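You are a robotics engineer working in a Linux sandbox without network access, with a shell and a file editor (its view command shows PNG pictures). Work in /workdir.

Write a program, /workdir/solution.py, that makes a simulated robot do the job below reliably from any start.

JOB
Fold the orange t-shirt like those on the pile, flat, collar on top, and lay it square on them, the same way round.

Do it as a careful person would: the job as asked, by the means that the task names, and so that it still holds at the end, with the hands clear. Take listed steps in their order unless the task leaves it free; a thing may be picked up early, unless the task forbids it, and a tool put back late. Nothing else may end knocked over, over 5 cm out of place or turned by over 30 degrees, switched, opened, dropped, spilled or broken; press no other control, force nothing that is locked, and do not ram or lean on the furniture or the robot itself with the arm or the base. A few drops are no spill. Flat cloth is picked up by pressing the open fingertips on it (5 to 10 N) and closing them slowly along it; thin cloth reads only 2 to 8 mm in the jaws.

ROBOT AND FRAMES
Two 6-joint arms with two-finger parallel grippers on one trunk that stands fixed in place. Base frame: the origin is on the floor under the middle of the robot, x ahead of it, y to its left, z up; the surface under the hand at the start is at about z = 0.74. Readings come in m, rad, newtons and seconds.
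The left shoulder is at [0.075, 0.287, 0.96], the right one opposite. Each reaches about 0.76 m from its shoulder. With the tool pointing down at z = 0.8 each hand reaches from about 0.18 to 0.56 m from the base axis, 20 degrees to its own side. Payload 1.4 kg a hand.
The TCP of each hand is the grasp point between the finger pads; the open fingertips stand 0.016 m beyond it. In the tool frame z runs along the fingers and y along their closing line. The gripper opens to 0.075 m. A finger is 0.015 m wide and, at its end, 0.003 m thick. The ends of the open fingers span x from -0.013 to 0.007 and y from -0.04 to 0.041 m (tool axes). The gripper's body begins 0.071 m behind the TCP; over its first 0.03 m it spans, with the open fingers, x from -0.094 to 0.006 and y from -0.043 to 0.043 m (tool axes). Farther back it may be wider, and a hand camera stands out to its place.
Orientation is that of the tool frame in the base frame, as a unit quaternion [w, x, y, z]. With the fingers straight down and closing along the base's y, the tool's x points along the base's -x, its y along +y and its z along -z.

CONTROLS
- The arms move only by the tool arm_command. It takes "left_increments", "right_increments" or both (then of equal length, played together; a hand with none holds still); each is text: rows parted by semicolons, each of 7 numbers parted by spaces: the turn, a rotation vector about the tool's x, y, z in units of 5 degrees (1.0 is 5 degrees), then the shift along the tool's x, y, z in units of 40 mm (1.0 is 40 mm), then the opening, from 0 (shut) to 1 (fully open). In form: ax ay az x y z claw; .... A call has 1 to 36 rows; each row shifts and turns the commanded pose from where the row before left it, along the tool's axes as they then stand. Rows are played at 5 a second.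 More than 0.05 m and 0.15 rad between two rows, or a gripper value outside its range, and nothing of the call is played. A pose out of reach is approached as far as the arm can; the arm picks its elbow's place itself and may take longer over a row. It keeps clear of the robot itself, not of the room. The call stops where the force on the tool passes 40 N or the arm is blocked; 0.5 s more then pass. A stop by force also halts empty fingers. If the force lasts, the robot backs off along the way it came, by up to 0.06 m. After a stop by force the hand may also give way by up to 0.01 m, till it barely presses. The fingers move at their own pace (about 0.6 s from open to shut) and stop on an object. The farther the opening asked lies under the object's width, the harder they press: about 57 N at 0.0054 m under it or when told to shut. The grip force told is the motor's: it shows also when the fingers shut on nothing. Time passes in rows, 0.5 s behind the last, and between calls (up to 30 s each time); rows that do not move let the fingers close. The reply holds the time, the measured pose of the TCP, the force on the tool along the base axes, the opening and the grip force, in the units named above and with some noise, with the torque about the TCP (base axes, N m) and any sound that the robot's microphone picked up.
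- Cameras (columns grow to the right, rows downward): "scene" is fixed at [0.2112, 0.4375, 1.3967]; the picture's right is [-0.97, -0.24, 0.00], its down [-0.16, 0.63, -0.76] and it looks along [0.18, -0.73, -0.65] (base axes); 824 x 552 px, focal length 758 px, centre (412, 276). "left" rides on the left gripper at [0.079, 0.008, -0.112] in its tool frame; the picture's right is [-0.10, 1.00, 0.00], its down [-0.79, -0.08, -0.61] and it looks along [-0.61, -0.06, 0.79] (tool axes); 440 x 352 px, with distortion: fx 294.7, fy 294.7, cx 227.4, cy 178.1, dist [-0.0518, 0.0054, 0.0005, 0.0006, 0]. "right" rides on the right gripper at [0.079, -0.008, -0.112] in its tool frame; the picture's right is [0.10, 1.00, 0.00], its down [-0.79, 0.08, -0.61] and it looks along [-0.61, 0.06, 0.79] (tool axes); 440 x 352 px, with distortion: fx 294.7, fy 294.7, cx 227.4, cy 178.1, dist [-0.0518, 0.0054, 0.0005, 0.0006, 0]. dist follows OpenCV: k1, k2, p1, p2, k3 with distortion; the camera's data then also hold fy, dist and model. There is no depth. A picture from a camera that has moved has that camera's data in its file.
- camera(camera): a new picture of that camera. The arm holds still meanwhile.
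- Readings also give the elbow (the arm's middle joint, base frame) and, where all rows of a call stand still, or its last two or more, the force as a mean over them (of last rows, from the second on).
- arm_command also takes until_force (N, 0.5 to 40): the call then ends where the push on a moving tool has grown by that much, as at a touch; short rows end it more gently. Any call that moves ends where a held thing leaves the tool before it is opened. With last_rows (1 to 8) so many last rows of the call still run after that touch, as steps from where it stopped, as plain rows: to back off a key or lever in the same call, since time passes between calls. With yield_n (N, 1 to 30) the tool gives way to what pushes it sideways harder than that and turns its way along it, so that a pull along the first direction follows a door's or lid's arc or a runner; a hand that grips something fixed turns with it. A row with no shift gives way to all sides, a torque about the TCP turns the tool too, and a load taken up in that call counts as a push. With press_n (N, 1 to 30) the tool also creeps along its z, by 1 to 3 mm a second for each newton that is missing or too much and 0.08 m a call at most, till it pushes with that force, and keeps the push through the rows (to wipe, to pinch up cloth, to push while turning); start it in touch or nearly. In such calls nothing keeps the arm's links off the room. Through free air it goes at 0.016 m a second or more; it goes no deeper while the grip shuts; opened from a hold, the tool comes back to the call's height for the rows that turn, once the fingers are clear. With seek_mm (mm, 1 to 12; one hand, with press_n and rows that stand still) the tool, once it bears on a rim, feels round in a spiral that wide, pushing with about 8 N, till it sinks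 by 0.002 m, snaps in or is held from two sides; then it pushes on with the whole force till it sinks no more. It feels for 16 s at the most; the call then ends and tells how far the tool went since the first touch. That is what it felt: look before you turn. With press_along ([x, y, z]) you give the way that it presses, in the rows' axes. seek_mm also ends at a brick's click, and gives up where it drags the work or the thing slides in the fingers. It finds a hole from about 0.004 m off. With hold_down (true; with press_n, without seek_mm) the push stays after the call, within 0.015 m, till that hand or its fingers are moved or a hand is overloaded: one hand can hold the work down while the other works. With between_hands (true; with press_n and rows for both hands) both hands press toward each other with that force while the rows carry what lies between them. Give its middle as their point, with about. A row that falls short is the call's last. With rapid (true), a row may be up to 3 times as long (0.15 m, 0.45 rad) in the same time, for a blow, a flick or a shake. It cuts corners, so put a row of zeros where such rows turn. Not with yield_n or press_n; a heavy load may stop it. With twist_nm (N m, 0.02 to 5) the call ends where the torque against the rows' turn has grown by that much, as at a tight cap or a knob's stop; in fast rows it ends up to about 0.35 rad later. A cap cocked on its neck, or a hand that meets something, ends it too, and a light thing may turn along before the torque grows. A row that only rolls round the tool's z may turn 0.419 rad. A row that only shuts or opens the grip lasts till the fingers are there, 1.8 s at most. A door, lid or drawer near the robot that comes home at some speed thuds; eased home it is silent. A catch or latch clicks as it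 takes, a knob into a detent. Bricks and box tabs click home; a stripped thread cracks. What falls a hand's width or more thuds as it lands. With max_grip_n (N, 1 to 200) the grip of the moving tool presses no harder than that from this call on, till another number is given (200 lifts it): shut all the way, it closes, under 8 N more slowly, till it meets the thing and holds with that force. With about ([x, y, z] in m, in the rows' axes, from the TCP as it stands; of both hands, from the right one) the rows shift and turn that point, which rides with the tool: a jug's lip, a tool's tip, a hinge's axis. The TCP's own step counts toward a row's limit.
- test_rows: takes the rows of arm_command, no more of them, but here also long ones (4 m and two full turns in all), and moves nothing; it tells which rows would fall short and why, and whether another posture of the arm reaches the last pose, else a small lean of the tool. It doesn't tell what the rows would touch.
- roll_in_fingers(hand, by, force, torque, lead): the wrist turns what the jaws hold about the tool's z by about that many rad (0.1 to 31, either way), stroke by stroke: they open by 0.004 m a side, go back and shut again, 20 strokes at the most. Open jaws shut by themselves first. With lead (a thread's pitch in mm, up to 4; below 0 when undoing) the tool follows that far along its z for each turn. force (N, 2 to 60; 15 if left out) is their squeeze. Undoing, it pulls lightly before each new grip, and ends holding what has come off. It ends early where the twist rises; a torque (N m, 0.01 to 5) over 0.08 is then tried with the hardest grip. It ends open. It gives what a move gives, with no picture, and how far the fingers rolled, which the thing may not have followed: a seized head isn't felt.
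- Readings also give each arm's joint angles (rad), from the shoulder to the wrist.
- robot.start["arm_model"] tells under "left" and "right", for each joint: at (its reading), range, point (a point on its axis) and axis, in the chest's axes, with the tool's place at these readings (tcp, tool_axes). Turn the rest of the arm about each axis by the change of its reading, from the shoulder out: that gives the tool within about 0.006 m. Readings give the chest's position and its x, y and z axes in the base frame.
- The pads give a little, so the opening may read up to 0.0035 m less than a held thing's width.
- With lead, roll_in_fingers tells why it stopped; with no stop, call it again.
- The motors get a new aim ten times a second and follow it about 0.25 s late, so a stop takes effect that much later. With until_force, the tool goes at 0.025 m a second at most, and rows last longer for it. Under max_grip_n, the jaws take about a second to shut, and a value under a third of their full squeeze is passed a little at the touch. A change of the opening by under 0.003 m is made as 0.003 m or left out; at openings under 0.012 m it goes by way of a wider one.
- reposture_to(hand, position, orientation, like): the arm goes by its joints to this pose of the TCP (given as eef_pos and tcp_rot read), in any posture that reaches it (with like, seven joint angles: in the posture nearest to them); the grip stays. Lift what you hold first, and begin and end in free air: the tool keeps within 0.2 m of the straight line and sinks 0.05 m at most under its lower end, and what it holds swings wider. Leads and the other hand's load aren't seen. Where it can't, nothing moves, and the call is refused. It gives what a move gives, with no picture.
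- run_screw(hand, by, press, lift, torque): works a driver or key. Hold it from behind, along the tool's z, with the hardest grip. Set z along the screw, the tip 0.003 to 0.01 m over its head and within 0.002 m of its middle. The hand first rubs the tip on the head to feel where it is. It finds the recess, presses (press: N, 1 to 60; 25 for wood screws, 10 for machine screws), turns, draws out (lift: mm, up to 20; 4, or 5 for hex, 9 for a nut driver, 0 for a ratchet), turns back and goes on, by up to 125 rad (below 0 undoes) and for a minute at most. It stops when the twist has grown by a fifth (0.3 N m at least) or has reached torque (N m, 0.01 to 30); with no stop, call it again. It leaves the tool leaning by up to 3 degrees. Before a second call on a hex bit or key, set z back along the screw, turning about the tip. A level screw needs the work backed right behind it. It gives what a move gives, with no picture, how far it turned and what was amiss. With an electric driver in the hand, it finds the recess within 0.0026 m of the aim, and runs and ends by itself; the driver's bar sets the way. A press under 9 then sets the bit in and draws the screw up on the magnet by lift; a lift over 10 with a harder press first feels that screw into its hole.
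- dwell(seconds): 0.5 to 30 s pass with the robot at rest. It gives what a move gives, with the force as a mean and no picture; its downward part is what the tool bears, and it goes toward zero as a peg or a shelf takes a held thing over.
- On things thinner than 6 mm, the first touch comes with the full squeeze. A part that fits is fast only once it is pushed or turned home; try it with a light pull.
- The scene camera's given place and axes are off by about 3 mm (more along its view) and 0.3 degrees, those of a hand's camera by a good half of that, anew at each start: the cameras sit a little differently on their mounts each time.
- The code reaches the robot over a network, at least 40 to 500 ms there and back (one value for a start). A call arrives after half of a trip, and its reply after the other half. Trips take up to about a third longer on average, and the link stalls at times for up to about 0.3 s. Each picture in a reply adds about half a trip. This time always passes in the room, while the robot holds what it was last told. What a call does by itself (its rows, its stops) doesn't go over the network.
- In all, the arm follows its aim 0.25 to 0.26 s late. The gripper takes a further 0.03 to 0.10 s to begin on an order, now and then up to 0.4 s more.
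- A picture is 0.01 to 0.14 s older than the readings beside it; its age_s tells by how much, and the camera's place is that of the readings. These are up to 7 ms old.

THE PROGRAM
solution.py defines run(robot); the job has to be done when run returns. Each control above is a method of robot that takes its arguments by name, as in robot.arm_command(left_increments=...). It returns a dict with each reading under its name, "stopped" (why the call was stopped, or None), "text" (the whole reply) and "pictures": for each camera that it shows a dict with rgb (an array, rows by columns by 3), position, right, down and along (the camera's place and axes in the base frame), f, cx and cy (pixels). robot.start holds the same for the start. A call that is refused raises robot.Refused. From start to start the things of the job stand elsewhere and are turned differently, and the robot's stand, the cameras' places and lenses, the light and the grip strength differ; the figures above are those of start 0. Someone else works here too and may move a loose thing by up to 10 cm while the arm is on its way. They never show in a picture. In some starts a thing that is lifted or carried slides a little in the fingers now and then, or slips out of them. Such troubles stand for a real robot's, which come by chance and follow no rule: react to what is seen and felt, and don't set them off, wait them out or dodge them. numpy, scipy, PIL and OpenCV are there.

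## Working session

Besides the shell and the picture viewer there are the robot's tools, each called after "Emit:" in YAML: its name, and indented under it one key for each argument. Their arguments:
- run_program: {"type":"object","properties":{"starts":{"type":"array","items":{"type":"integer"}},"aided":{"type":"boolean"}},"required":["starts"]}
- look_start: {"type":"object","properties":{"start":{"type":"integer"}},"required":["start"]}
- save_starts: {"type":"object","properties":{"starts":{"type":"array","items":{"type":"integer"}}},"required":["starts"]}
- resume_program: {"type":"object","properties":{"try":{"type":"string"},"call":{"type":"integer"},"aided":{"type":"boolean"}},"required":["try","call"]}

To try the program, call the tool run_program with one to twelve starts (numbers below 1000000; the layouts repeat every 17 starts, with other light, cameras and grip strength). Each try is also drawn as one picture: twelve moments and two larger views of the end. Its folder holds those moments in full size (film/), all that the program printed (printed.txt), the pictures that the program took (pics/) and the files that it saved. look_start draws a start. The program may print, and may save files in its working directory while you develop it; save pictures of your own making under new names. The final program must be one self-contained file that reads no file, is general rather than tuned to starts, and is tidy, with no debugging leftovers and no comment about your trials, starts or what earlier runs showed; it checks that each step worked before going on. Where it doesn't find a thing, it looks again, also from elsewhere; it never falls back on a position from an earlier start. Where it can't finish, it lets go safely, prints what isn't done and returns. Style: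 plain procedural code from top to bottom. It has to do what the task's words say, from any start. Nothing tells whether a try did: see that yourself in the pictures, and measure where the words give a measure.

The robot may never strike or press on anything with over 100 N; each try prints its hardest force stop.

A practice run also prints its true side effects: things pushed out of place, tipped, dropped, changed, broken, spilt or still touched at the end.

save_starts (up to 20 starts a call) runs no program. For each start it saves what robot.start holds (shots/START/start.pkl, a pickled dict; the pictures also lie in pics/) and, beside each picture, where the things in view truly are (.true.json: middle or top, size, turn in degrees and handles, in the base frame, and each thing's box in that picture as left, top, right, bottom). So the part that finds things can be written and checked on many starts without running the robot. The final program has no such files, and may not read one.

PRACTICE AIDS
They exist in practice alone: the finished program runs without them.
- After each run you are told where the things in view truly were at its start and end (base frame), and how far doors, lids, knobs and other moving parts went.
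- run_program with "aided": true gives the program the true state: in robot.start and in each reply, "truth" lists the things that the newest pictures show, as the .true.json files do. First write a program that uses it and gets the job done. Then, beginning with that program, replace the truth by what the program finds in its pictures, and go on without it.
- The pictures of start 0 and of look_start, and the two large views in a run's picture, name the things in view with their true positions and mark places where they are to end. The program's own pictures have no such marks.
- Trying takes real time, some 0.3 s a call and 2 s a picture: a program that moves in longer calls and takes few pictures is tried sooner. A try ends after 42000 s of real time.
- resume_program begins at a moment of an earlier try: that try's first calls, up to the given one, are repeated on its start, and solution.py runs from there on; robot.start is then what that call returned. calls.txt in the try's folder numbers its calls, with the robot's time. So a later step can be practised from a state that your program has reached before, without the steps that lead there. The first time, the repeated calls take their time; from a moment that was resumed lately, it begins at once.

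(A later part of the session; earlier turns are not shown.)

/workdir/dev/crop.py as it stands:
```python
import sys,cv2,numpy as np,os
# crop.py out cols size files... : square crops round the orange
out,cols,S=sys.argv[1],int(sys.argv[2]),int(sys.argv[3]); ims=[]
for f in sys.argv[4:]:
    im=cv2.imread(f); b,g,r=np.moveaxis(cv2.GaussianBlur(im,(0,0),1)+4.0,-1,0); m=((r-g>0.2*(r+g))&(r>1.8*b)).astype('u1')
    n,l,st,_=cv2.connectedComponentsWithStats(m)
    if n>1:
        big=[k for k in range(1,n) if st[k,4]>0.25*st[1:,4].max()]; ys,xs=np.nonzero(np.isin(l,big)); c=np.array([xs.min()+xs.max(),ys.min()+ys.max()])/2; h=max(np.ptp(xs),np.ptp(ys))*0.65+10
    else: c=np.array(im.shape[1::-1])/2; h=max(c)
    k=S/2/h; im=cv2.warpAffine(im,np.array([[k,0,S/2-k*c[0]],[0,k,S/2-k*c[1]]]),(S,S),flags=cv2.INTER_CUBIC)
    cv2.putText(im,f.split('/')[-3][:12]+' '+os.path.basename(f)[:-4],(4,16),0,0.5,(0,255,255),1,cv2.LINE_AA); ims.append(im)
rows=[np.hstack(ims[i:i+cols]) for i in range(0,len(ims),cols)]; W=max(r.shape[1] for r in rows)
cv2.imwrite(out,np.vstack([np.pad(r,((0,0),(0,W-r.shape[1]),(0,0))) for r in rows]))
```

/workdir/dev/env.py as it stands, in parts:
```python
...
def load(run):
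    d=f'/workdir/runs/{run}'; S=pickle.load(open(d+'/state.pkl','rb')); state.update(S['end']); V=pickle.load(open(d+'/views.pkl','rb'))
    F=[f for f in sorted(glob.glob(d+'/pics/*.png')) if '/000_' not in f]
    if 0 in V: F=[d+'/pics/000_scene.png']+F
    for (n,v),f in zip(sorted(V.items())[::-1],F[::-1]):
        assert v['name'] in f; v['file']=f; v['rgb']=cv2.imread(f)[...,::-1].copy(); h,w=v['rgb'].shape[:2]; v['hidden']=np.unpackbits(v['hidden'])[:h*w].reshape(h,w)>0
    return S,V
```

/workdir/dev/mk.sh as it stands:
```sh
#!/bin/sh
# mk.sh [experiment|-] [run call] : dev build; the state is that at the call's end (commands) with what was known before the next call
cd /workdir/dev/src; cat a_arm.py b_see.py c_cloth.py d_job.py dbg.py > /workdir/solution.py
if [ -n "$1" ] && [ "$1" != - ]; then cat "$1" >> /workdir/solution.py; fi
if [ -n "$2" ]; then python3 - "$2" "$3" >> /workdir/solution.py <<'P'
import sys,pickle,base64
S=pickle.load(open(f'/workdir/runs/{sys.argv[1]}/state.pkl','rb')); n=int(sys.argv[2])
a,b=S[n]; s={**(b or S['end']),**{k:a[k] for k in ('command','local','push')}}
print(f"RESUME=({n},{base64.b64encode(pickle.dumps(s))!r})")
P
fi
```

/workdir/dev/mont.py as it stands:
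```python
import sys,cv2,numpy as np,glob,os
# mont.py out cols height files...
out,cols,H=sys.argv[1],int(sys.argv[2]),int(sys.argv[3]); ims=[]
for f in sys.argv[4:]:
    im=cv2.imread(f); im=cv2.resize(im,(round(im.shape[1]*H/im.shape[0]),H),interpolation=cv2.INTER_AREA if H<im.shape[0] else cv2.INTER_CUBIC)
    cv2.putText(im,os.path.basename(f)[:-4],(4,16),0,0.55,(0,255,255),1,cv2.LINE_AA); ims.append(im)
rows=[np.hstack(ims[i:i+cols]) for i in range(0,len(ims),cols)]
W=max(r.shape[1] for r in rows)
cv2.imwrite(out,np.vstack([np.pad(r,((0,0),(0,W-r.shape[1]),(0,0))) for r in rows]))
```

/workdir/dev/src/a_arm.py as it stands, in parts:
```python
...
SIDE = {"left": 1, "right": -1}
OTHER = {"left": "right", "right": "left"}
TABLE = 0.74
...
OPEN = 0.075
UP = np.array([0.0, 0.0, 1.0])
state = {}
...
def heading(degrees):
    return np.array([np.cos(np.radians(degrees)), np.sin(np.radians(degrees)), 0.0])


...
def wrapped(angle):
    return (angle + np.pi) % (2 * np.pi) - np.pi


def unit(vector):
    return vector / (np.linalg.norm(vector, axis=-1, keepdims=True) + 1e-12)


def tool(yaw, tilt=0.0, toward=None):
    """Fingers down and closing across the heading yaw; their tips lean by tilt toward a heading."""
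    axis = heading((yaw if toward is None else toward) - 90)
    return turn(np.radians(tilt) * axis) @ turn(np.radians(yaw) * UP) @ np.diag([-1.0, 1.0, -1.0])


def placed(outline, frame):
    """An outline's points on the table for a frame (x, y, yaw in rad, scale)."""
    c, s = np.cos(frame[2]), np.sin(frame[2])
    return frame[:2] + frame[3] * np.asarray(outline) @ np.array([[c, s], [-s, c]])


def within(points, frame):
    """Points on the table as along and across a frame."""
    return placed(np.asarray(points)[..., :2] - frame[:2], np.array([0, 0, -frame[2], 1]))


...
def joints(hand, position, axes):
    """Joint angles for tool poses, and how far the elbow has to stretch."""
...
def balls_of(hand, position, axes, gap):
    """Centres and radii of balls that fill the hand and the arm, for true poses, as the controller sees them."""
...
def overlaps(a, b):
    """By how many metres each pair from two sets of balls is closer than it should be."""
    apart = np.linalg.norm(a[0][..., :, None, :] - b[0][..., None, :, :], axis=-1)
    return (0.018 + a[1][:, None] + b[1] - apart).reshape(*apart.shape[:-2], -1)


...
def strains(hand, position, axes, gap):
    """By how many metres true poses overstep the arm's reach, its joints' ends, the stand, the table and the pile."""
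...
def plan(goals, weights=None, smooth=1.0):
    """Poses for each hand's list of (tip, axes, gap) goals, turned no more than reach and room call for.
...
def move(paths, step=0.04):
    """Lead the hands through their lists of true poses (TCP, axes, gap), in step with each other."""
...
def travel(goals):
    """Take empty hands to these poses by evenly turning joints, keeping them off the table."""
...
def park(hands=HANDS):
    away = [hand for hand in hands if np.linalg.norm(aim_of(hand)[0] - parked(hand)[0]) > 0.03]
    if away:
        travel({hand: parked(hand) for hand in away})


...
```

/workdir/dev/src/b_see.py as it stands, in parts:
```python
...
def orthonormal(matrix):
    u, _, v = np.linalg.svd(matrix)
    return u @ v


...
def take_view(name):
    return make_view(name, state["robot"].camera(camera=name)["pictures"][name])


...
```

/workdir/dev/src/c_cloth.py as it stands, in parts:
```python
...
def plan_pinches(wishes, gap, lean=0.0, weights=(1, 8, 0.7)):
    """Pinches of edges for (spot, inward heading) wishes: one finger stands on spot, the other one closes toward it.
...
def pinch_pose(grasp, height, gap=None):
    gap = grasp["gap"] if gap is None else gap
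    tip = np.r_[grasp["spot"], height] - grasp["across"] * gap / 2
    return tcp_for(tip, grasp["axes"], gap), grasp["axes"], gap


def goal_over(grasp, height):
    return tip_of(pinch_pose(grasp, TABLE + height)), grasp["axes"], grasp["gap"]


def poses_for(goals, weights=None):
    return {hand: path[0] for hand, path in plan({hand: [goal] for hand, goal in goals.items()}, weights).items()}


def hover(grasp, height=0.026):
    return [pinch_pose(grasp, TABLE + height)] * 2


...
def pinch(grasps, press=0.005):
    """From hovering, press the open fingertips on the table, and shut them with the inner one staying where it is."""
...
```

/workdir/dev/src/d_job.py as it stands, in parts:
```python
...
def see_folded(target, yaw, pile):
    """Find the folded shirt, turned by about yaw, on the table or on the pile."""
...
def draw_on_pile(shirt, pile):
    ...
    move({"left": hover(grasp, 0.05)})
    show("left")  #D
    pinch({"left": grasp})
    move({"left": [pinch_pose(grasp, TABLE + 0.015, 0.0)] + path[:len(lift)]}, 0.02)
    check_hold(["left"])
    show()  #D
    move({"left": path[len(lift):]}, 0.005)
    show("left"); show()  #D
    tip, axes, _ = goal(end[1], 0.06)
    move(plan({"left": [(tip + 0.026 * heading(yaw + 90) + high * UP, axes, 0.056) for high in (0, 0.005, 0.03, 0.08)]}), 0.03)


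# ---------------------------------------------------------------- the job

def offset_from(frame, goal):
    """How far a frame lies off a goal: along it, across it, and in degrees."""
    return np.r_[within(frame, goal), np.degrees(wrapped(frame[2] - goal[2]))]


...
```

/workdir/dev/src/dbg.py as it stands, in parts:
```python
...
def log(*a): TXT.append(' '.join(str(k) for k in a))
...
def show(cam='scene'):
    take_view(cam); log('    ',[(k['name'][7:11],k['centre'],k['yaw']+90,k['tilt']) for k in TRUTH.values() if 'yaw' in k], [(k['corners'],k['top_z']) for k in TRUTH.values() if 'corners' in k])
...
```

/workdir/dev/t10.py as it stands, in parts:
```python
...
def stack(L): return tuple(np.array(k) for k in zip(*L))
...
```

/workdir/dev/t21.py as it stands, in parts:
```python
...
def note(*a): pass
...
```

```bash
cd /workdir/dev && P=../runs/042_start25/pics; python3 mont.py /tmp/a.png 4 352 $P/004_left.png $P/006_left.png $P/025_right.png $P/031_left.png $P/040_left.png $P/044_right.png $P/051_right.png $P/057_left.png; python3 - <<'P'
import pickle,numpy as np
np.set_printoptions(precision=3,suppress=True)
for s in (18,20,21,22,24,25):
    S=pickle.load(open(f'/workdir/runs/042_start{s}/state.pkl','rb')); print(s,S['end']['offsets'])
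P
grep -h "## settle" ../runs/042_start{18,20,21,22,24}/log.txt | awk '{printf "%s | ", $0} NR%6==0{print ""}' | sed 's/## settle//g'; sed -n '/^\[17\]/,/^\[27\]/p' ../runs/042_start25/log.txt | cut -c1-170
```

```text
18 {'left': array([-0.   ,  0.009, -0.004,  0.015,  0.021, -0.   ]), 'right': array([ 0.003,  0.009, -0.004,  0.013, -0.029, -0.035])}
20 {'left': array([-0.   ,  0.007, -0.006, -0.005,  0.013, -0.073]), 'right': array([ 0.001,  0.007, -0.008, -0.004, -0.05 ,  0.027])}
21 {'left': array([ 0.001,  0.007, -0.006,  0.018,  0.005,  0.02 ]), 'right': array([ 0.001,  0.01 , -0.002,  0.026, -0.026,  0.001])}
22 {'left': array([ 0.001,  0.009, -0.002,  0.003, -0.013,  0.021]), 'right': array([ 0.001,  0.007, -0.008, -0.021,  0.   ,  0.006])}
24 {'left': array([ 0.002,  0.01 ,  0.002,  0.038, -0.007, -0.022]), 'right': array([-0.001,  0.008, -0.004,  0.019, -0.004, -0.038])}
25 {'left': array([ 0.004,  0.01 , -0.002,  0.019,  0.004, -0.072]), 'right': array([-0.004,  0.004, -0.016, -0.037,  0.017, -0.02 ])}
 right [ 6. -1.] 0.99 117 |  left [ 18. -11.] 0.98 53 |  left [ 4. -0.] 0.98 118 |  right [19. 10.] 0.96 53 |  left [ 2. -7.] 0.99 73 |  right [ 0. 10.] 0.8 78 | 
 right [-2.  0.] 0.99 92 |  left [11. -7.] 0.98 61 |  left [1. 3.] 0.99 120 |  right [24. 13.] 0.83 59 |  left [10. -4.] 0.91 104 |  right [ 8. 15.] 0.8 90 | 
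 right [ 6. -2.] 0.99 122 |  left [ 24. -11.] 0.93 59 |  left [1. 3.] 0.98 118 |  right [22.  4.] 0.81 58 |  left [10. -7.] 0.87 93 |  right [ 6. -3.] 0.89 95 | 
 right [-4. -3.] 0.99 118 |  left [23. -2.] 0.94 49 |  left [9. 6.] 0.99 125 |  right [15.  6.] 0.98 53 |  left [3. 1.] 0.99 88 |  right [4. 6.] 0.8 92 | 
 right [ 4. -2.] 0.99 119 |  left [16. -6.] 0.98 52 |  left [6. 9.] 0.98 124 |  right [22. 10.] 0.91 55 |  left [ 0. -2.] 0.98 82 |  right [6. 2.] 0.84 91 | 
[17] travel<fold_side<attempt t=34.2 w=24 n=19 l tip=[0.526 0.404 0.865] err=[-3.  2.  0.] F=[ 0. -0.  1.] gap=0.0451 gf=0
[17] travel<fold_side<attempt t=34.2 w=24 n=19 r tip=[0.233 0.175 0.821] err=[ 1. -0.  2.] F=[-3. -5.  1.] gap=0.0451 gf=0
[18] fold_side<attempt<fold t=35.2 w=24 n=2 r tip=[0.231 0.174 0.781] err=[-1. -1.  2.] F=[-4. -3.  0.] gap=0.0451 gf=0
[19] settle<fold_side<attempt camera {'camera': 'right'} w=25
## settle right [-11.  -3.] 0.99 100
[20] fold_side<attempt<fold t=36.7 w=26 n=4 r tip=[0.242 0.18  0.766] err=[-2.  2.  3.] F=[-0. -2.  0.] gap=0.0451 gf=0
[21] pinch<fold_side<attempt t=37.9 w=32 n=3 r tip=[0.241 0.175 0.74 ] err=[-4. -1. 11.] F=[ 3. -0. 12.] gap=0.0449 gf=0
   touch right 2.9 0.004
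[22] pinch<fold_side<attempt t=40.3 w=74 n=9 r tip=[0.234 0.165 0.74 ] err=[-1.  9. 10.] F=[ 0. -3. 10.] gap=0.0022 gf=51
[23] fold_side<attempt<fold t=43.7 w=123 n=14 l tip=[0.605 0.248 0.774] err=[ 3. -1.  3.] F=[-6.  1. -1.] gap=0.0451 gf=0
[23] fold_side<attempt<fold t=43.7 w=123 n=14 r tip=[0.23  0.152 0.753] err=[-2. -2. -2.] F=[ 2.  3. -0.] gap=0.002 gf=52
[24] settle<fold_side<attempt camera {'camera': 'left'} w=125
## settle left [ 27. -11.] 0.99 71
[25] let_go<attempt<fold t=45.5 w=145 n=5 l tip=[0.615 0.247 0.807] err=[ 9. -1.  4.] F=[-4. -0.  1.] gap=0.0451 gf=0
[26] let_go<attempt<fold t=46.5 w=159 n=2 l tip=[0.601 0.248 0.862] err=[-3.  0. -2.] F=[ 4. -1.  0.] gap=0.0451 gf=0
[27] let_go<attempt<fold t=48.2 w=176 n=5 r tip=[0.23  0.156 0.777] err=[ 0.  3. -1.] F=[ 0.  0. -1.] gap=0.0297 gf=0
```

View /tmp/a.png

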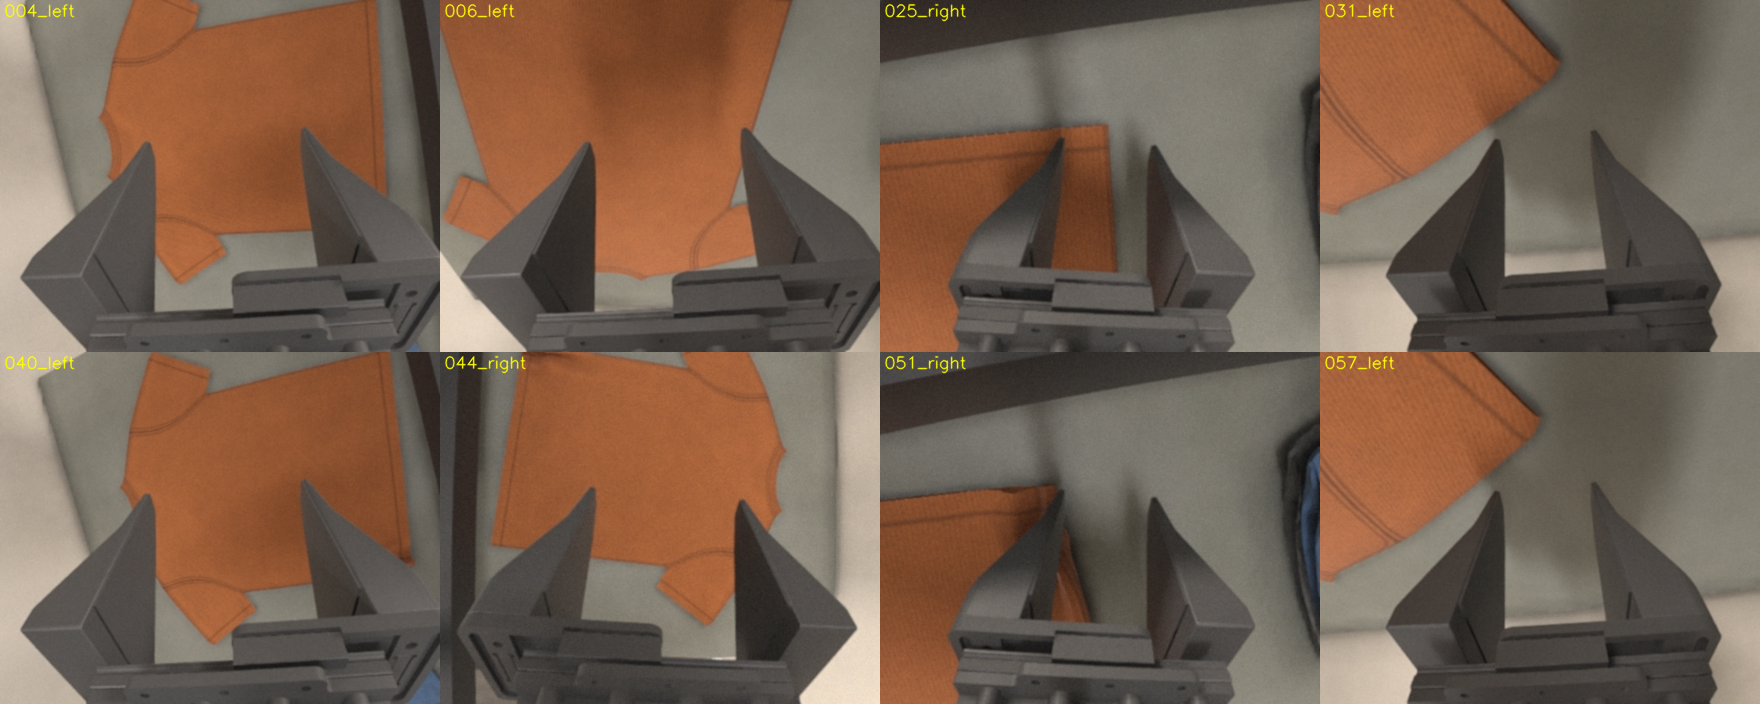

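```bash
cd /workdir/dev && cat > src/x50.py <<'P'
def side_pose(frame, d, others, hand='right', z=0.8):
    mount = orthonormal(np.array([[-0.1 * SIDE[hand], 1, 0], [-0.79, -0.08 * SIDE[hand], -0.61],[-0.61, -0.06 * SIDE[hand], 0.79]]).T)
    dd,el,r,roll=(a.ravel() for a in np.meshgrid(np.radians(d+np.degrees(frame[2])+np.arange(-40,41,10)),np.radians(np.arange(10,56,5)),[0.24,0.28,0.32,0.36,0.4],np.radians(np.arange(0,360,15))))
    off=np.c_[np.cos(dd)*np.cos(el),np.sin(dd)*np.cos(el),np.sin(el)]; cam=np.r_[frame[:2],z]+r[:,None]*off; along=-off
    down=unit(-UP+along*along[:,2:]); down=down*np.cos(roll)[:,None]+np.cross(along,down)*np.sin(roll)[:,None]
    axes=np.stack([np.cross(down,along),down,along],-1)@mount.T; places=cam-axes@np.array([0.079,0.008*SIDE[hand],-0.112])
    f,b=strains(hand,places,axes,OPEN); ang=joints(hand,places,axes)[0]
    good=(f<-0.004).all(1)&(np.abs(ang[:,3:])<[1.42,1.4,1.93]).all(1)&(places[:,0]>0.2)&((b[0][...,2]-b[1]).min(1)>0.8)
    for pose in others: good[good]=overlaps((b[0][good],b[1]),balls_of(OTHER[hand],*pose)).max(-1)<-0.01
    k=np.where(good,-el-1.0*np.abs(wrapped(dd-np.radians(d)-frame[2]))-0.05*np.abs(wrapped(roll))-r,-99).argmax()
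    log('side',good.sum(),np.degrees([dd[k],el[k],roll[k]]),r[k]); return places[k],axes[k],OPEN
def job():
    shirt,pile=state['shirt'],state['pile']
    frame, place = shirt["frame"], pile["frame"]
    yaw = np.degrees(place[2])
    held = np.array([0.02, shirt["outline"][1, 1] - 0.054])
    grasp = plan_pinches({"left": (placed(held, frame), np.degrees(frame[2]) - 90)}, OPEN)["left"]
    start, end = within(grasp["spot"], place), held + [0, 0.016]
    line = held[0] - 0.014 - 0.22 * within(frame, place)[0]
    def goal(across, height):
        along = np.interp(across, [start[1], start[1] + 0.08, end[1] - 0.06, end[1]], [start[0], line, line, end[0]])
        return np.r_[placed([along, across], place), TABLE + height], tool(yaw), 0.0
    lift = [(start[1] - 0.01, 0.045), (start[1] - 0.01, 0.08), (start[1] + 0.015, 0.12), (-0.17, 0.12), (-0.14, 0.12)]
    cross = [(across, 0.12) for across in np.arange(-0.11, 0.02, 0.03)] + [(end[1] - 0.04, 0.095), (end[1] - 0.02, 0.065)]
    path = plan({"left": [goal(*point) for point in lift + cross + [(end[1], 0.06)] * 2]})["left"]
    side=side_pose(np.r_[placed([-0.03,-0.1],place),place[2]],200,path+[pinch_pose(grasp,TABLE)])
    travel(poses_for({"left": goal_over(grasp, 0.11)})|{'right':side})
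    move({"left": hover(grasp, 0.05)})
    pinch({"left": grasp})
    show('right')
    move({"left": [pinch_pose(grasp, TABLE + 0.015, 0.0)] + path[:3]}, 0.02); show('right')
    move({"left": path[3:5]}, 0.02); show('right')
    for k in range(5,len(path)-1):
        move({"left": path[k:k+1]}, 0.005); show('right')
    show('left')
P
./mk.sh x50.py 042_start18 85 && sed -n '84,88p' ../runs/042_start18/calls.txt | cut -c1-150; python3 -c "
import pickle
S=pickle.load(open('/workdir/runs/042_start18/state.pkl','rb')); print(S[85][1].keys(), S[85][1]['shirt']['frame'], S[85][1]['pile']['frame'])"
```

```text
84 187.6 s arm_command
85 187.8 s camera
86 192.1 s arm_command
87 193.4 s arm_command
88 193.6 s camera
dict_keys(['offsets', 'local', 'push', 'command', 'repeats', 'pile', 'half_width', 'table', 'shirt']) [ 0.40520016  0.10135898 -0.06620421  1.        ] [ 0.42056949  0.39669454 -0.05734186  1.        ]
```

Emit:
resume_program:
  try: "042_start18"
  call: 85
  aided: true

```text
start 18: the program ran to its end; ended at 222 s after 26 calls; force stops 0; side effects: work tee is still touched; picture: runs/043_start18/film.png
truly, at the start (base frame, m): orange t-shirt middle [0.442, -0.038, 0.742], its own corners (two of the hem, then the upper outer ends) [[0.187, -0.227, 0.742], [0.178, 0.138, 0.742], [0.562, 0.24, 0.743], [0.576, -0.309, 0.743]], the middle of its top edge [0.666, -0.032, 0.742], 100% lying open; folded blue t-shirt middle [0.422, 0.395, 0.771], turned -94.0 degrees; folded grey t-shirt middle [0.422, 0.392, 0.75], turned -96.0 degrees
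truly, at the end (base frame, m): orange t-shirt middle [0.423, 0.374, 0.794], its own corners (two of the hem, then the upper outer ends) [[0.531, 0.393, 0.79], [0.541, 0.297, 0.79], [0.451, 0.405, 0.794], [0.419, 0.368, 0.786]], the middle of its top edge [0.529, 0.4, 0.797], 25% lying open; folded blue t-shirt middle [0.424, 0.408, 0.771], turned -93.0 degrees; folded grey t-shirt middle [0.422, 0.393, 0.75], turned -96.0 degrees
```

```bash
cd /workdir/dev; cut -c1-260 ../runs/043_start18/log.txt | grep -v "camera {" | sed 's/^ *//' ; python3 mont.py /tmp/a.png 4 352 ../runs/043_start18/pics/*_right.png
```

```text
pinch left [0.429 0.155] change 0 lean 0.0 tilt 0.0
side 96 [196.715  20.    240.   ] 0.28
[86] travel t=193.0 w=653 n=21 l tip=[0.433 0.19  0.852] err=[-1.  2.  0.] F=[-3.  1. -0.] gap=0.0749 gf=0
[86] travel t=193.0 w=653 n=21 r tip=[0.257 0.275 0.81 ] err=[-4. -2. -2.] F=[-1. -2.  1.] gap=0.0749 gf=0
[87]  t=194.3 w=654 n=3 l tip=[0.435 0.189 0.792] err=[1. 0. 1.] F=[ 0. -0.  1.] gap=0.0749 gf=0
[88] pinch t=195.7 w=662 n=3 l tip=[0.428 0.19  0.744] err=[-5.  2.  8.] F=[ 0.  2. 14.] gap=0.0749 gf=0
touch left 2.3 0.004
[89] pinch t=198.1 w=692 n=9 l tip=[0.426 0.159 0.745] err=[-4.  9.  8.] F=[-1.  3. 13.] gap=0.0089 gf=23
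[('blue', [0.422, 0.395, 0.771], -4.0, 0), ('grey', [0.422, 0.392, 0.75], -6.0, 0)] [([[0.517, -0.021, 0.742], [0.524, 0.178, 0.758], [0.311, 0.218, 0.75], [0.288, 0.003, 0.754]], 0.781)]
[91]  t=201.0 w=725 n=9 l tip=[0.432 0.165 0.859] err=[ 3. -1. -4.] F=[ 1.  0. -2.] gap=0.0084 gf=21
[('blue', [0.422, 0.395, 0.771], -4.0, 0), ('grey', [0.422, 0.392, 0.75], -6.0, 0)] [([[0.532, 0.024, 0.742], [0.522, 0.196, 0.828], [0.352, 0.235, 0.817], [0.3, 0.042, 0.753]], 0.894)]
[93]  t=202.9 w=744 n=5 l tip=[0.421 0.253 0.861] err=[-0.  1. -2.] F=[ 4.  0. -1.] gap=0.0084 gf=20
[('blue', [0.422, 0.395, 0.771], -4.0, 0), ('grey', [0.422, 0.392, 0.75], -6.0, 0)] [([[0.528, 0.12, 0.742], [0.51, 0.287, 0.831], [0.341, 0.32, 0.818], [0.295, 0.125, 0.753]], 0.895)]
[95]  t=205.4 w=766 n=7 l tip=[0.423 0.281 0.861] err=[ 0. -2. -2.] F=[-0.  0. -0.] gap=0.0084 gf=20
[('blue', [0.422, 0.395, 0.771], -4.0, 0), ('grey', [0.422, 0.392, 0.75], -6.0, 0)] [([[0.528, 0.143, 0.742], [0.512, 0.312, 0.831], [0.343, 0.346, 0.818], [0.295, 0.151, 0.753]], 0.896)]
[97]  t=207.8 w=788 n=7 l tip=[0.425 0.311 0.862] err=[-0. -2. -1.] F=[-2.  0.  0.] gap=0.0084 gf=20
[('blue', [0.422, 0.395, 0.771], -4.0, 0), ('grey', [0.422, 0.392, 0.75], -6.0, 0)] [([[0.299, 0.174, 0.753], [0.532, 0.174, 0.742], [0.514, 0.341, 0.831], [0.343, 0.37, 0.815]], 0.897)]
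[99]  t=210.2 w=811 n=7 l tip=[0.428 0.342 0.863] err=[ 1. -2.  1.] F=[-3. -1. -1.] gap=0.0084 gf=21
[('blue', [0.422, 0.395, 0.771], -4.0, 0), ('grey', [0.422, 0.392, 0.75], -6.0, 0)] [([[0.303, 0.194, 0.753], [0.534, 0.198, 0.742], [0.518, 0.358, 0.825], [0.346, 0.391, 0.811]], 0.9)]
[101]  t=212.5 w=835 n=7 l tip=[0.43  0.372 0.862] err=[ 1. -2. -0.] F=[-3. -1. -2.] gap=0.0084 gf=21
[('blue', [0.422, 0.395, 0.771], -4.0, 0), ('grey', [0.422, 0.392, 0.75], -6.0, 0)] [([[0.303, 0.216, 0.754], [0.533, 0.214, 0.742], [0.522, 0.376, 0.83], [0.346, 0.414, 0.807]], 0.899)]
[103]  t=214.9 w=861 n=7 l tip=[0.431 0.402 0.865] err=[ 0. -2.  2.] F=[-3. -2.  0.] gap=0.0084 gf=20
[('blue', [0.422, 0.396, 0.771], -4.0, 0), ('grey', [0.422, 0.392, 0.75], -6.0, 0)] [([[0.306, 0.241, 0.757], [0.535, 0.237, 0.752], [0.521, 0.406, 0.828], [0.347, 0.442, 0.807]], 0.9)]
[105]  t=217.2 w=888 n=7 l tip=[0.435 0.421 0.839] err=[-3. -3.  1.] F=[-4. -1. -1.] gap=0.0084 gf=21
[('blue', [0.422, 0.396, 0.771], -4.0, 0), ('grey', [0.422, 0.392, 0.75], -6.0, 0)] [([[0.309, 0.243, 0.762], [0.536, 0.242, 0.751], [0.523, 0.42, 0.801], [0.341, 0.447, 0.789]], 0.874)]
[107]  t=219.8 w=920 n=8 l tip=[0.44  0.44  0.811] err=[-3. -5.  4.] F=[-1. -0.  1.] gap=0.0084 gf=21
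[('blue', [0.422, 0.399, 0.771], -3.0, 0), ('grey', [0.422, 0.392, 0.75], -6.0, 0)] [([[0.318, 0.247, 0.779], [0.536, 0.25, 0.75], [0.533, 0.434, 0.794], [0.337, 0.453, 0.792]], 0.846)]
[109]  t=221.8 w=946 n=5 l tip=[0.449 0.461 0.805] err=[-1. -4.  2.] F=[-4. -2.  0.] gap=0.0084 gf=20
[('blue', [0.424, 0.408, 0.771], -3.0, 0), ('grey', [0.422, 0.393, 0.75], -6.0, 0)] [([[0.326, 0.264, 0.785], [0.538, 0.265, 0.752], [0.544, 0.453, 0.793], [0.342, 0.472, 0.792]], 0.84)]
[('blue', [0.424, 0.408, 0.771], -3.0, 0), ('grey', [0.422, 0.393, 0.75], -6.0, 0)] [([[0.325, 0.264, 0.786], [0.538, 0.265, 0.752], [0.544, 0.453, 0.793], [0.342, 0.472, 0.792]], 0.84)]
```

View /tmp/a.png

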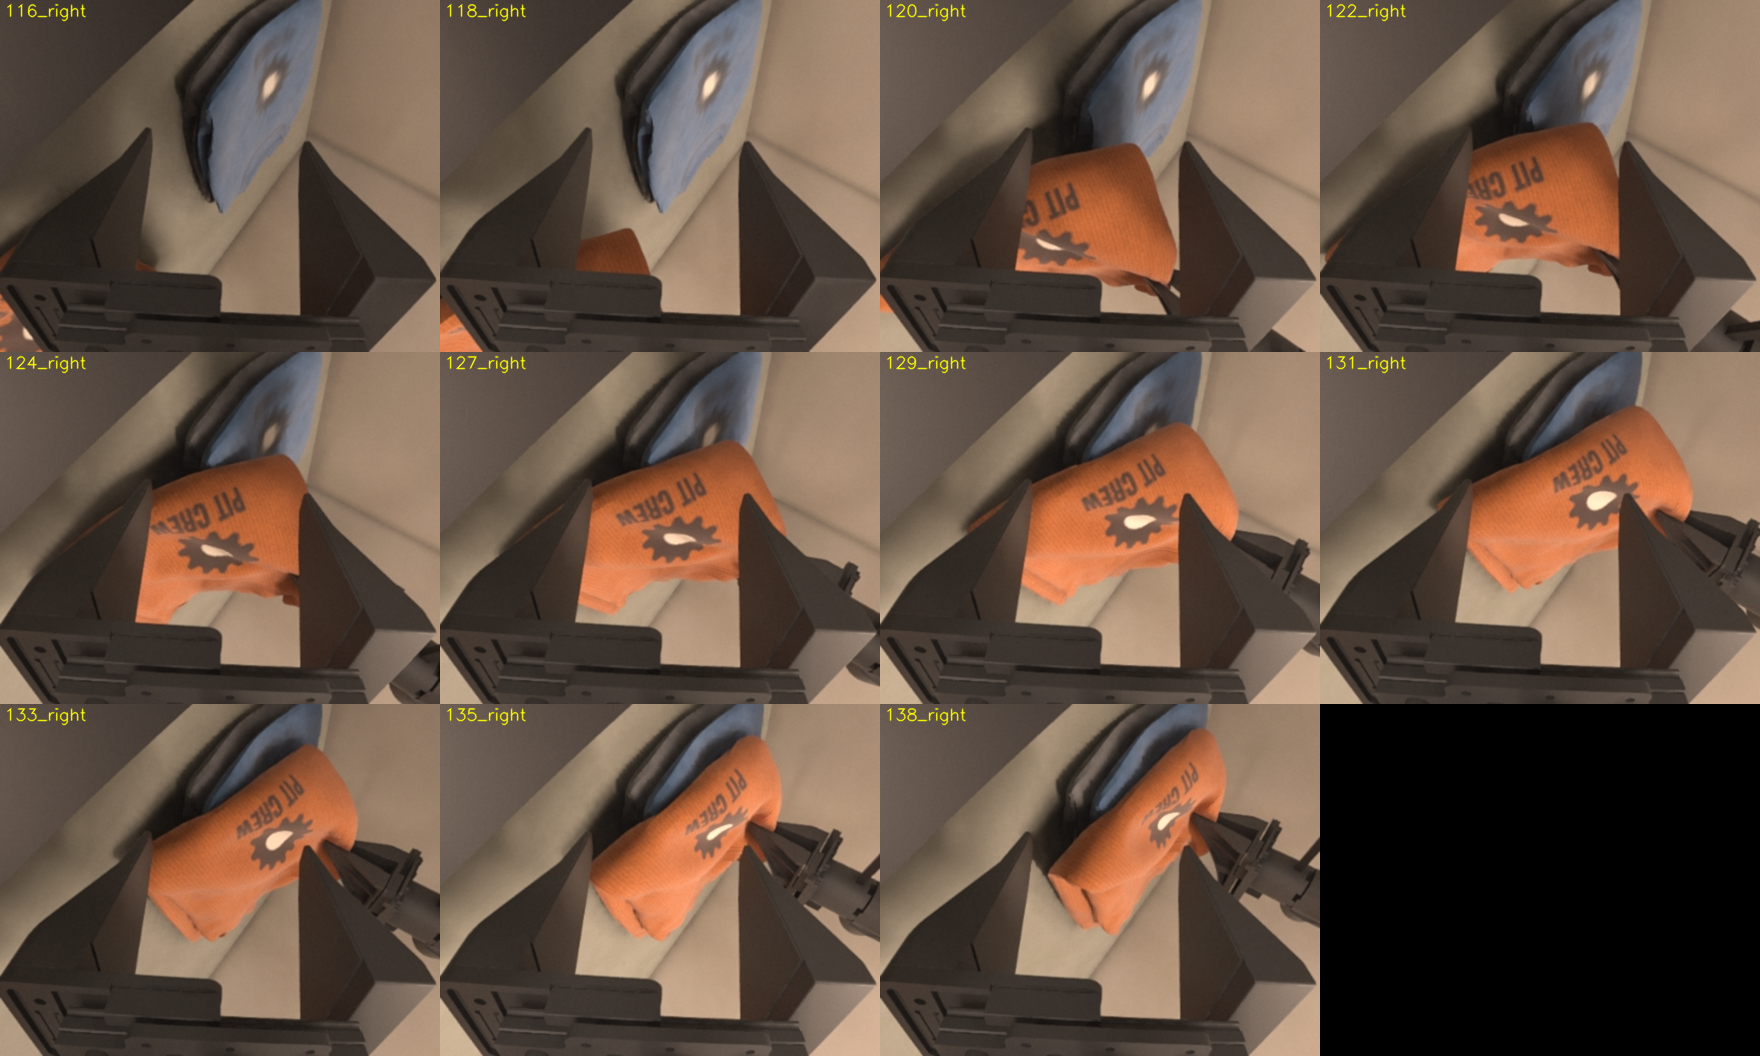

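```bash
cd /workdir/dev && python3 - <<'P'
s=open('src/x50.py').read()
s=s.replace("held + [0, 0.016]","np.array([held[0],0.085])").replace("- 0.054]","- 0.05]")
s=s.replace("cross = [(across, 0.12) for across in np.arange(-0.11, 0.02, 0.03)] + [(end[1] - 0.04, 0.095), (end[1] - 0.02, 0.065)]","cross = [(-0.08,.12),(-0.05,.13),(-0.02,.145),(0.01,.155),(0.035,.155),(0.055,.13),(0.07,.10),(0.08,.075)]")
s=s.replace("""    show('right')
    move({"left": [pinch_pose(grasp, TABLE + 0.015, 0.0)] + path[:3]}, 0.02); show('right')
    move({"left": path[3:5]}, 0.02); show('right')
""","""    move({"left": [pinch_pose(grasp, TABLE + 0.015, 0.0)] + path[:5]}, 0.02); show('right')
""").replace("0.005); show('right')","0.005); show('right'); (k in (6,9)) and take_view('left')")
s=s.replace("    show('left')\n","""    tip, axes, _ = goal(end[1], 0.06)
    move(plan({"left": [(tip + 0.024 * heading(yaw + 90) + high * UP, axes, 0.052) for high in (0, 0.005, 0.03, 0.08)]}), 0.03)
    show('right'); park(['right'])
    shirt = see_folded(pile["seen at"], place[2], pile); note("off", "pile", offset_from(shirt["frame"], pile["frame"]), shirt["outline"][2] * 2); show()
""")
open('src/x51.py','w').write(s)
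P
./mk.sh x51.py 042_start18 85
```

```text
(no output)
```

Emit:
resume_program:
  try: "042_start18"
  call: 85
  aided: true

```text
start 18: the program ran to its end; ended at 236 s after 32 calls; force stops 0; side effects: none; picture: runs/044_start18/film.png
truly, at the start (base frame, m): orange t-shirt middle [0.442, -0.038, 0.742], its own corners (two of the hem, then the upper outer ends) [[0.187, -0.227, 0.742], [0.178, 0.138, 0.742], [0.562, 0.24, 0.743], [0.576, -0.309, 0.743]], the middle of its top edge [0.666, -0.032, 0.742], 100% lying open; folded blue t-shirt middle [0.422, 0.395, 0.771], turned -94.0 degrees; folded grey t-shirt middle [0.422, 0.392, 0.75], turned -96.0 degrees
truly, at the end (base frame, m): orange t-shirt middle [0.423, 0.387, 0.791], its own corners (two of the hem, then the upper outer ends) [[0.529, 0.41, 0.789], [0.543, 0.313, 0.774], [0.453, 0.414, 0.795], [0.42, 0.381, 0.786]], the middle of its top edge [0.529, 0.407, 0.802], 28% lying open; folded blue t-shirt middle [0.417, 0.427, 0.771], turned -88.0 degrees; folded grey t-shirt middle [0.422, 0.397, 0.75], turned -94.0 degrees
[116] off pile [0.007 0.001 3.847] [0.224 0.214]
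```

```bash
cd /workdir/dev && cat > lg.sh <<'P'
#!/bin/sh
# compact log of a resumed draw
grep -v "camera {" ../runs/$1/log.txt | grep -v " r tip" | sed -e 's/^ *//' -e "s/('grey[^)]*)//" -e 's/ err=.*gap=/ gap=/' -e 's/, 0.771\]/]/' -e 's/w=[0-9]* n=[0-9]* l//' | awk '/^\[\(/{print " ", $0; next}{printf "\n%s", $0}' | grep -v '^$' | cut -c1-230
P
chmod +x lg.sh; ./lg.sh 044_start18; python3 mont.py /tmp/a.png 5 300 $(ls ../runs/044_start18/pics/*.png | tail -15)
```

```text
pinch left [0.429 0.159] change 0 lean 0.0 tilt 0.0
side 104 [196.715  20.    240.   ] 0.28
[86] travel t=193.0  tip=[0.433 0.194 0.852] gap=0.0749 gf=0
[87]  t=194.3  tip=[0.434 0.193 0.792] gap=0.0749 gf=0
[88] pinch t=195.7  tip=[0.429 0.193 0.744] gap=0.0749 gf=0
touch left 2.2 0.004
[89] pinch t=198.7  tip=[0.427 0.162 0.745] gap=0.0077 gf=32
[90]  t=202.2  tip=[0.419 0.253 0.861] gap=0.0077 gf=31  [('blue', [0.422, 0.395], -4.0, 0), ] [([[0.527, 0.12, 0.742], [0.512, 0.279, 0.821], [0.337, 0.319, 0.818], [0.294, 0.125, 0.753]], 0.895)]
[92]  t=205.7  tip=[0.426 0.313 0.863] gap=0.0077 gf=31  [('blue', [0.422, 0.395], -4.0, 0), ] [([[0.3, 0.175, 0.753], [0.532, 0.173, 0.742], [0.52, 0.333, 0.834], [0.34, 0.37, 0.817]], 0.898)]
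[94]  t=208.1  tip=[0.43  0.343 0.873] gap=0.0077 gf=31  [('blue', [0.422, 0.395], -4.0, 0), ] [([[0.304, 0.204, 0.753], [0.535, 0.205, 0.742], [0.523, 0.35, 0.837], [0.346, 0.398, 0.823]], 0.909)]
[97]  t=210.9  tip=[0.431 0.373 0.887] gap=0.0077 gf=30  [('blue', [0.421, 0.399], -3.0, 0), ] [([[0.305, 0.237, 0.753], [0.535, 0.233, 0.742], [0.524, 0.379, 0.856], [0.351, 0.428, 0.835]], 0.923)]
[99]  t=213.2  tip=[0.434 0.403 0.897] gap=0.0077 gf=31  [('blue', [0.419, 0.416], 0.0, 0), ] [([[0.537, 0.249, 0.742], [0.526, 0.408, 0.865], [0.354, 0.456, 0.844], [0.311, 0.262, 0.764]], 0.933)]
[101]  t=215.4  tip=[0.438 0.429 0.896] gap=0.0077 gf=31  [('blue', [0.417, 0.427], 2.0, 0), ] [([[0.54, 0.268, 0.742], [0.528, 0.433, 0.862], [0.354, 0.477, 0.843], [0.315, 0.276, 0.775]], 0.932)]
[104]  t=218.0  tip=[0.44  0.446 0.874] gap=0.0077 gf=31  [('blue', [0.417, 0.427], 2.0, 0), ] [([[0.54, 0.268, 0.742], [0.53, 0.444, 0.838], [0.354, 0.486, 0.818], [0.314, 0.278, 0.777]], 0.909)]
[106]  t=220.4  tip=[0.445 0.461 0.844] gap=0.0077 gf=30  [('blue', [0.417, 0.427], 2.0, 0), ] [([[0.54, 0.268, 0.742], [0.534, 0.452, 0.807], [0.35, 0.491, 0.794], [0.315, 0.279, 0.782]], 0.879)]
[108]  t=222.6  tip=[0.448 0.47  0.82 ] gap=0.0077 gf=31  [('blue', [0.417, 0.427], 2.0, 0), ] [([[0.54, 0.267, 0.742], [0.538, 0.459, 0.792], [0.344, 0.492, 0.785], [0.318, 0.28, 0.787]], 0.855)]
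[110]  t=224.4  tip=[0.449 0.475 0.806] gap=0.0077 gf=31  [('blue', [0.417, 0.427], 2.0, 0), ] [([[0.54, 0.267, 0.742], [0.541, 0.464, 0.789], [0.344, 0.493, 0.794], [0.32, 0.281, 0.78]], 0.841)]
[112]  t=226.3  tip=[0.457 0.504 0.879] gap=0.0523 gf=0  [('blue', [0.417, 0.427], 2.0, 0), ] [([[0.54, 0.267, 0.742], [0.511, 0.506, 0.794], [0.343, 0.496, 0.802], [0.317, 0.281, 0.784]], 0.825)]
[115] travel<look_at<see_folded t=235.2  tip=[0.371 0.377 1.085] gap=0.0749 gf=0
## fit folded [0.428 0.397] 0.6 [-0.01   0.006  0.   ] 0.83
## off pile [0.007 0.001 3.847] [0.224 0.214]  [('blue', [0.417, 0.427], 2.0, 0), ] [([[0.54, 0.267, 0.742], [0.511, 0.506, 0.794], [0.343, 0.496, 0.802], [0.317, 0.281, 0.784]], 0.825)]
```

View /tmp/a.png

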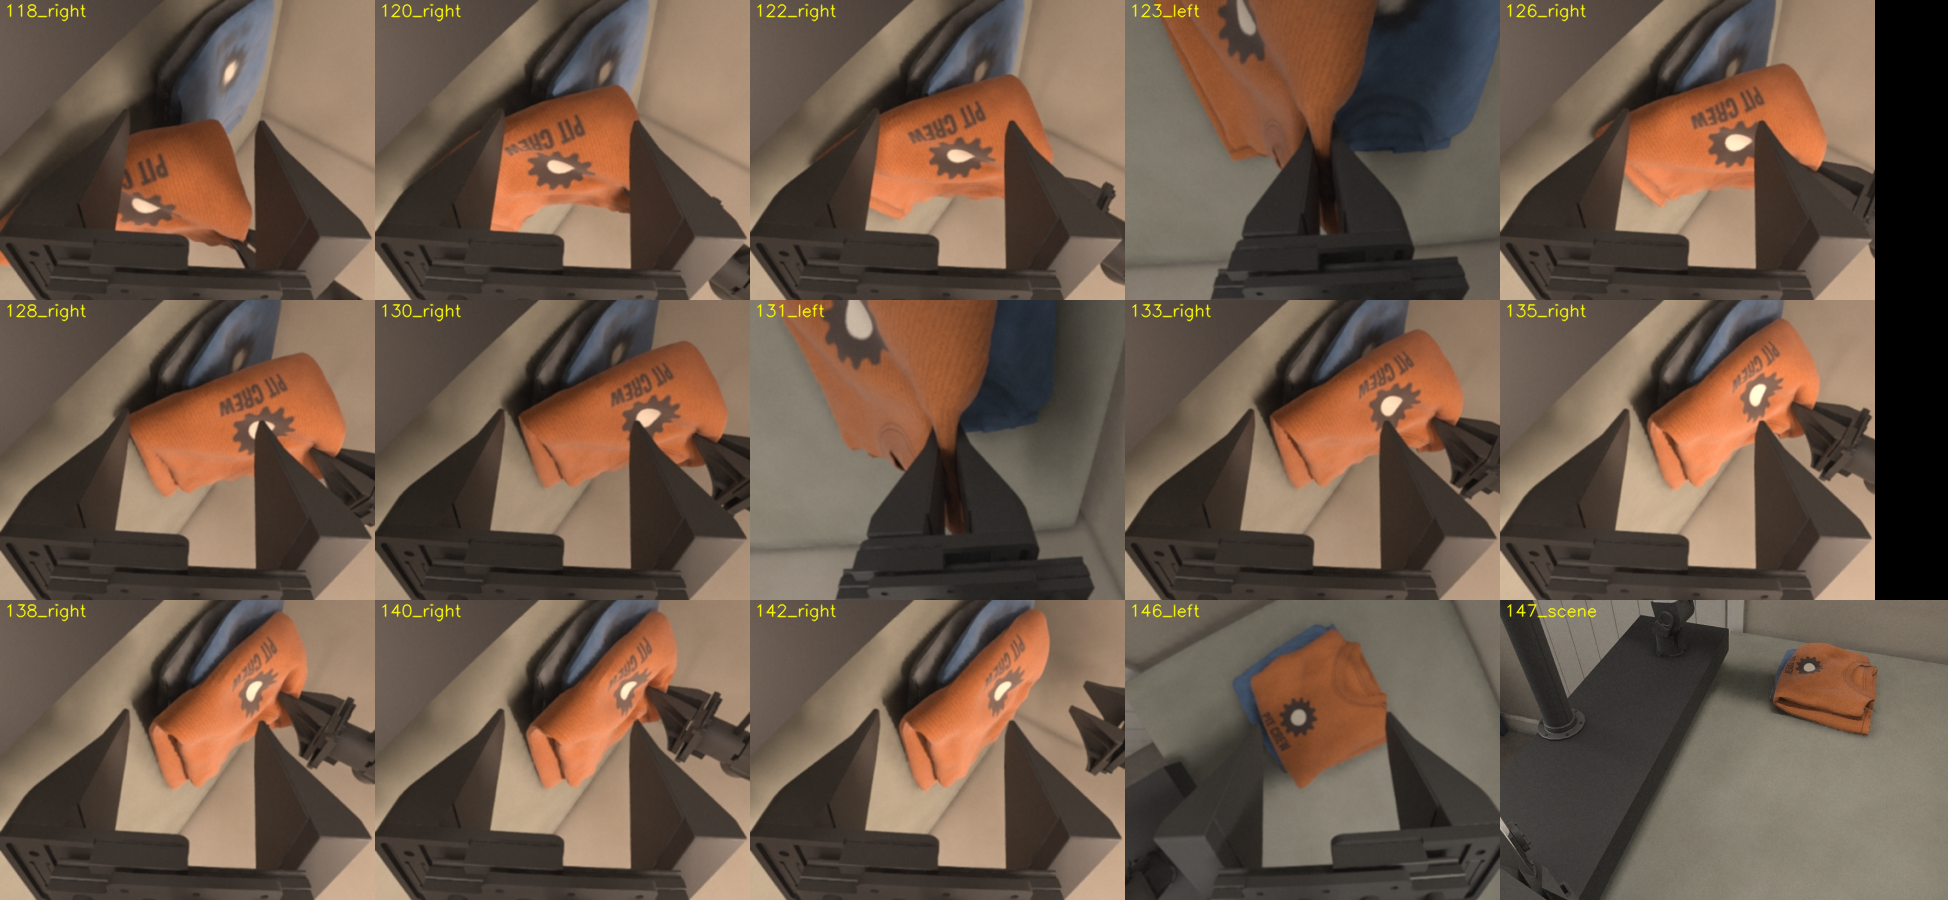

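```bash
cd /workdir/dev && python3 - <<'P'
s=open('src/x51.py').read()
s=s.replace("cross = [(-0.08,.12),(-0.05,.13),(-0.02,.145),(0.01,.155),(0.035,.155),(0.055,.13),(0.07,.10),(0.08,.075)]","cross = [(-0.06,.115),(-0.02,.11),(0.01,.11),(0.03,.11),(0.05,.11),(0.07,.11),(0.08,.085)]").replace("[held[0],0.085]","[held[0],0.088]")
s=s.replace("0.005); show('right'); (k in (6,9)) and take_view('left')","0.005 if k<7 else 0.002); show('right')")
open('src/x52.py','w').write(s)
P
./mk.sh x52.py 042_start18 85
```

```text
(no output)
```

Emit:
resume_program:
  try: "042_start18"
  call: 85
  aided: true

```text
start 18: the program ran to its end; ended at 243 s after 28 calls; force stops 0; side effects: none; picture: runs/045_start18/film.png
truly, at the start (base frame, m): orange t-shirt middle [0.442, -0.038, 0.742], its own corners (two of the hem, then the upper outer ends) [[0.187, -0.227, 0.742], [0.178, 0.138, 0.742], [0.562, 0.24, 0.743], [0.576, -0.309, 0.743]], the middle of its top edge [0.666, -0.032, 0.742], 100% lying open; folded blue t-shirt middle [0.422, 0.395, 0.771], turned -94.0 degrees; folded grey t-shirt middle [0.422, 0.392, 0.75], turned -96.0 degrees
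truly, at the end (base frame, m): orange t-shirt middle [0.422, 0.392, 0.794], its own corners (two of the hem, then the upper outer ends) [[0.53, 0.41, 0.791], [0.542, 0.321, 0.797], [0.451, 0.424, 0.795], [0.419, 0.383, 0.786]], the middle of its top edge [0.528, 0.412, 0.804], 28% lying open; folded blue t-shirt middle [0.421, 0.397, 0.771], turned -93.0 degrees; folded grey t-shirt middle [0.422, 0.392, 0.75], turned -96.0 degrees
[112] off pile [ 0.005 -0.001  3.208] [0.224 0.224]
```

```bash
cd /workdir/dev && ./lg.sh 045_start18 | tail -14; python3 crop.py /tmp/a.png 3 420 $(ls ../runs/045_start18/pics/*.png | tail -3)
```

```text
[89] pinch t=198.6  tip=[0.426 0.162 0.745] gap=0.0077 gf=31
[90]  t=202.1  tip=[0.419 0.253 0.861] gap=0.0077 gf=30  [('blue', [0.422, 0.395], -4.0, 0), ] [([[0.297, 0.122, 0.753], [0.53, 0.121, 0.742], [0.512, 0.281, 0.82], [0.337, 0.318, 0.818]], 0.896)]
[92]  t=206.5  tip=[0.426 0.331 0.859] gap=0.0077 gf=31  [('blue', [0.422, 0.395], -4.0, 0), ] [([[0.305, 0.183, 0.753], [0.536, 0.187, 0.742], [0.52, 0.348, 0.826], [0.338, 0.38, 0.809]], 0.896)]
[94]  t=209.2  tip=[0.429 0.371 0.853] gap=0.0077 gf=30  [('blue', [0.422, 0.395], -4.0, 0), ] [([[0.306, 0.207, 0.754], [0.536, 0.21, 0.742], [0.525, 0.374, 0.823], [0.338, 0.406, 0.8]], 0.89)]
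[96]  t=213.4  tip=[0.431 0.401 0.852] gap=0.0077 gf=30  [('blue', [0.422, 0.395], -4.0, 0), ] [([[0.308, 0.232, 0.754], [0.538, 0.237, 0.742], [0.527, 0.4, 0.822], [0.339, 0.432, 0.797]], 0.889)]
[98]  t=216.6  tip=[0.433 0.421 0.853] gap=0.0077 gf=30  [('blue', [0.422, 0.395], -4.0, 0), ] [([[0.312, 0.244, 0.765], [0.538, 0.252, 0.752], [0.529, 0.418, 0.823], [0.341, 0.449, 0.797]], 0.89)]
[100]  t=219.7  tip=[0.439 0.44  0.851] gap=0.0077 gf=30  [('blue', [0.422, 0.396], -4.0, 0), ] [([[0.314, 0.26, 0.789], [0.538, 0.276, 0.755], [0.535, 0.436, 0.821], [0.347, 0.47, 0.797]], 0.889)]
[102]  t=223.1  tip=[0.445 0.459 0.852] gap=0.0077 gf=30  [('blue', [0.421, 0.397], -3.0, 0), ] [([[0.536, 0.281, 0.762], [0.541, 0.452, 0.821], [0.354, 0.493, 0.798], [0.313, 0.282, 0.791]], 0.889)]
[104]  t=226.9  tip=[0.446 0.469 0.828] gap=0.0077 gf=30  [('blue', [0.421, 0.397], -3.0, 0), ] [([[0.534, 0.279, 0.756], [0.543, 0.461, 0.803], [0.346, 0.495, 0.787], [0.314, 0.282, 0.792]], 0.864)]
[106]  t=230.7  tip=[0.448 0.477 0.804] gap=0.0077 gf=30  [('blue', [0.421, 0.397], -3.0, 0), ] [([[0.534, 0.278, 0.757], [0.542, 0.47, 0.793], [0.343, 0.496, 0.794], [0.314, 0.284, 0.795]], 0.839)]
[108]  t=232.9  tip=[0.456 0.504 0.877] gap=0.0521 gf=0  [('blue', [0.421, 0.397], -3.0, 0), ] [([[0.314, 0.284, 0.793], [0.538, 0.282, 0.767], [0.511, 0.508, 0.797], [0.342, 0.5, 0.801]], 0.823)]
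[111] travel<look_at<see_folded t=242.0  tip=[0.37  0.374 1.082] gap=0.0749 gf=0
## fit folded [0.426 0.395] -0.1 [-0.01   0.016  0.001] 0.79
## off pile [ 0.005 -0.001  3.208] [0.224 0.224]  [('blue', [0.421, 0.397], -3.0, 0), ] [([[0.314, 0.284, 0.793], [0.538, 0.282, 0.767], [0.511, 0.508, 0.797], [0.342, 0.5, 0.801]], 0.823)]
```

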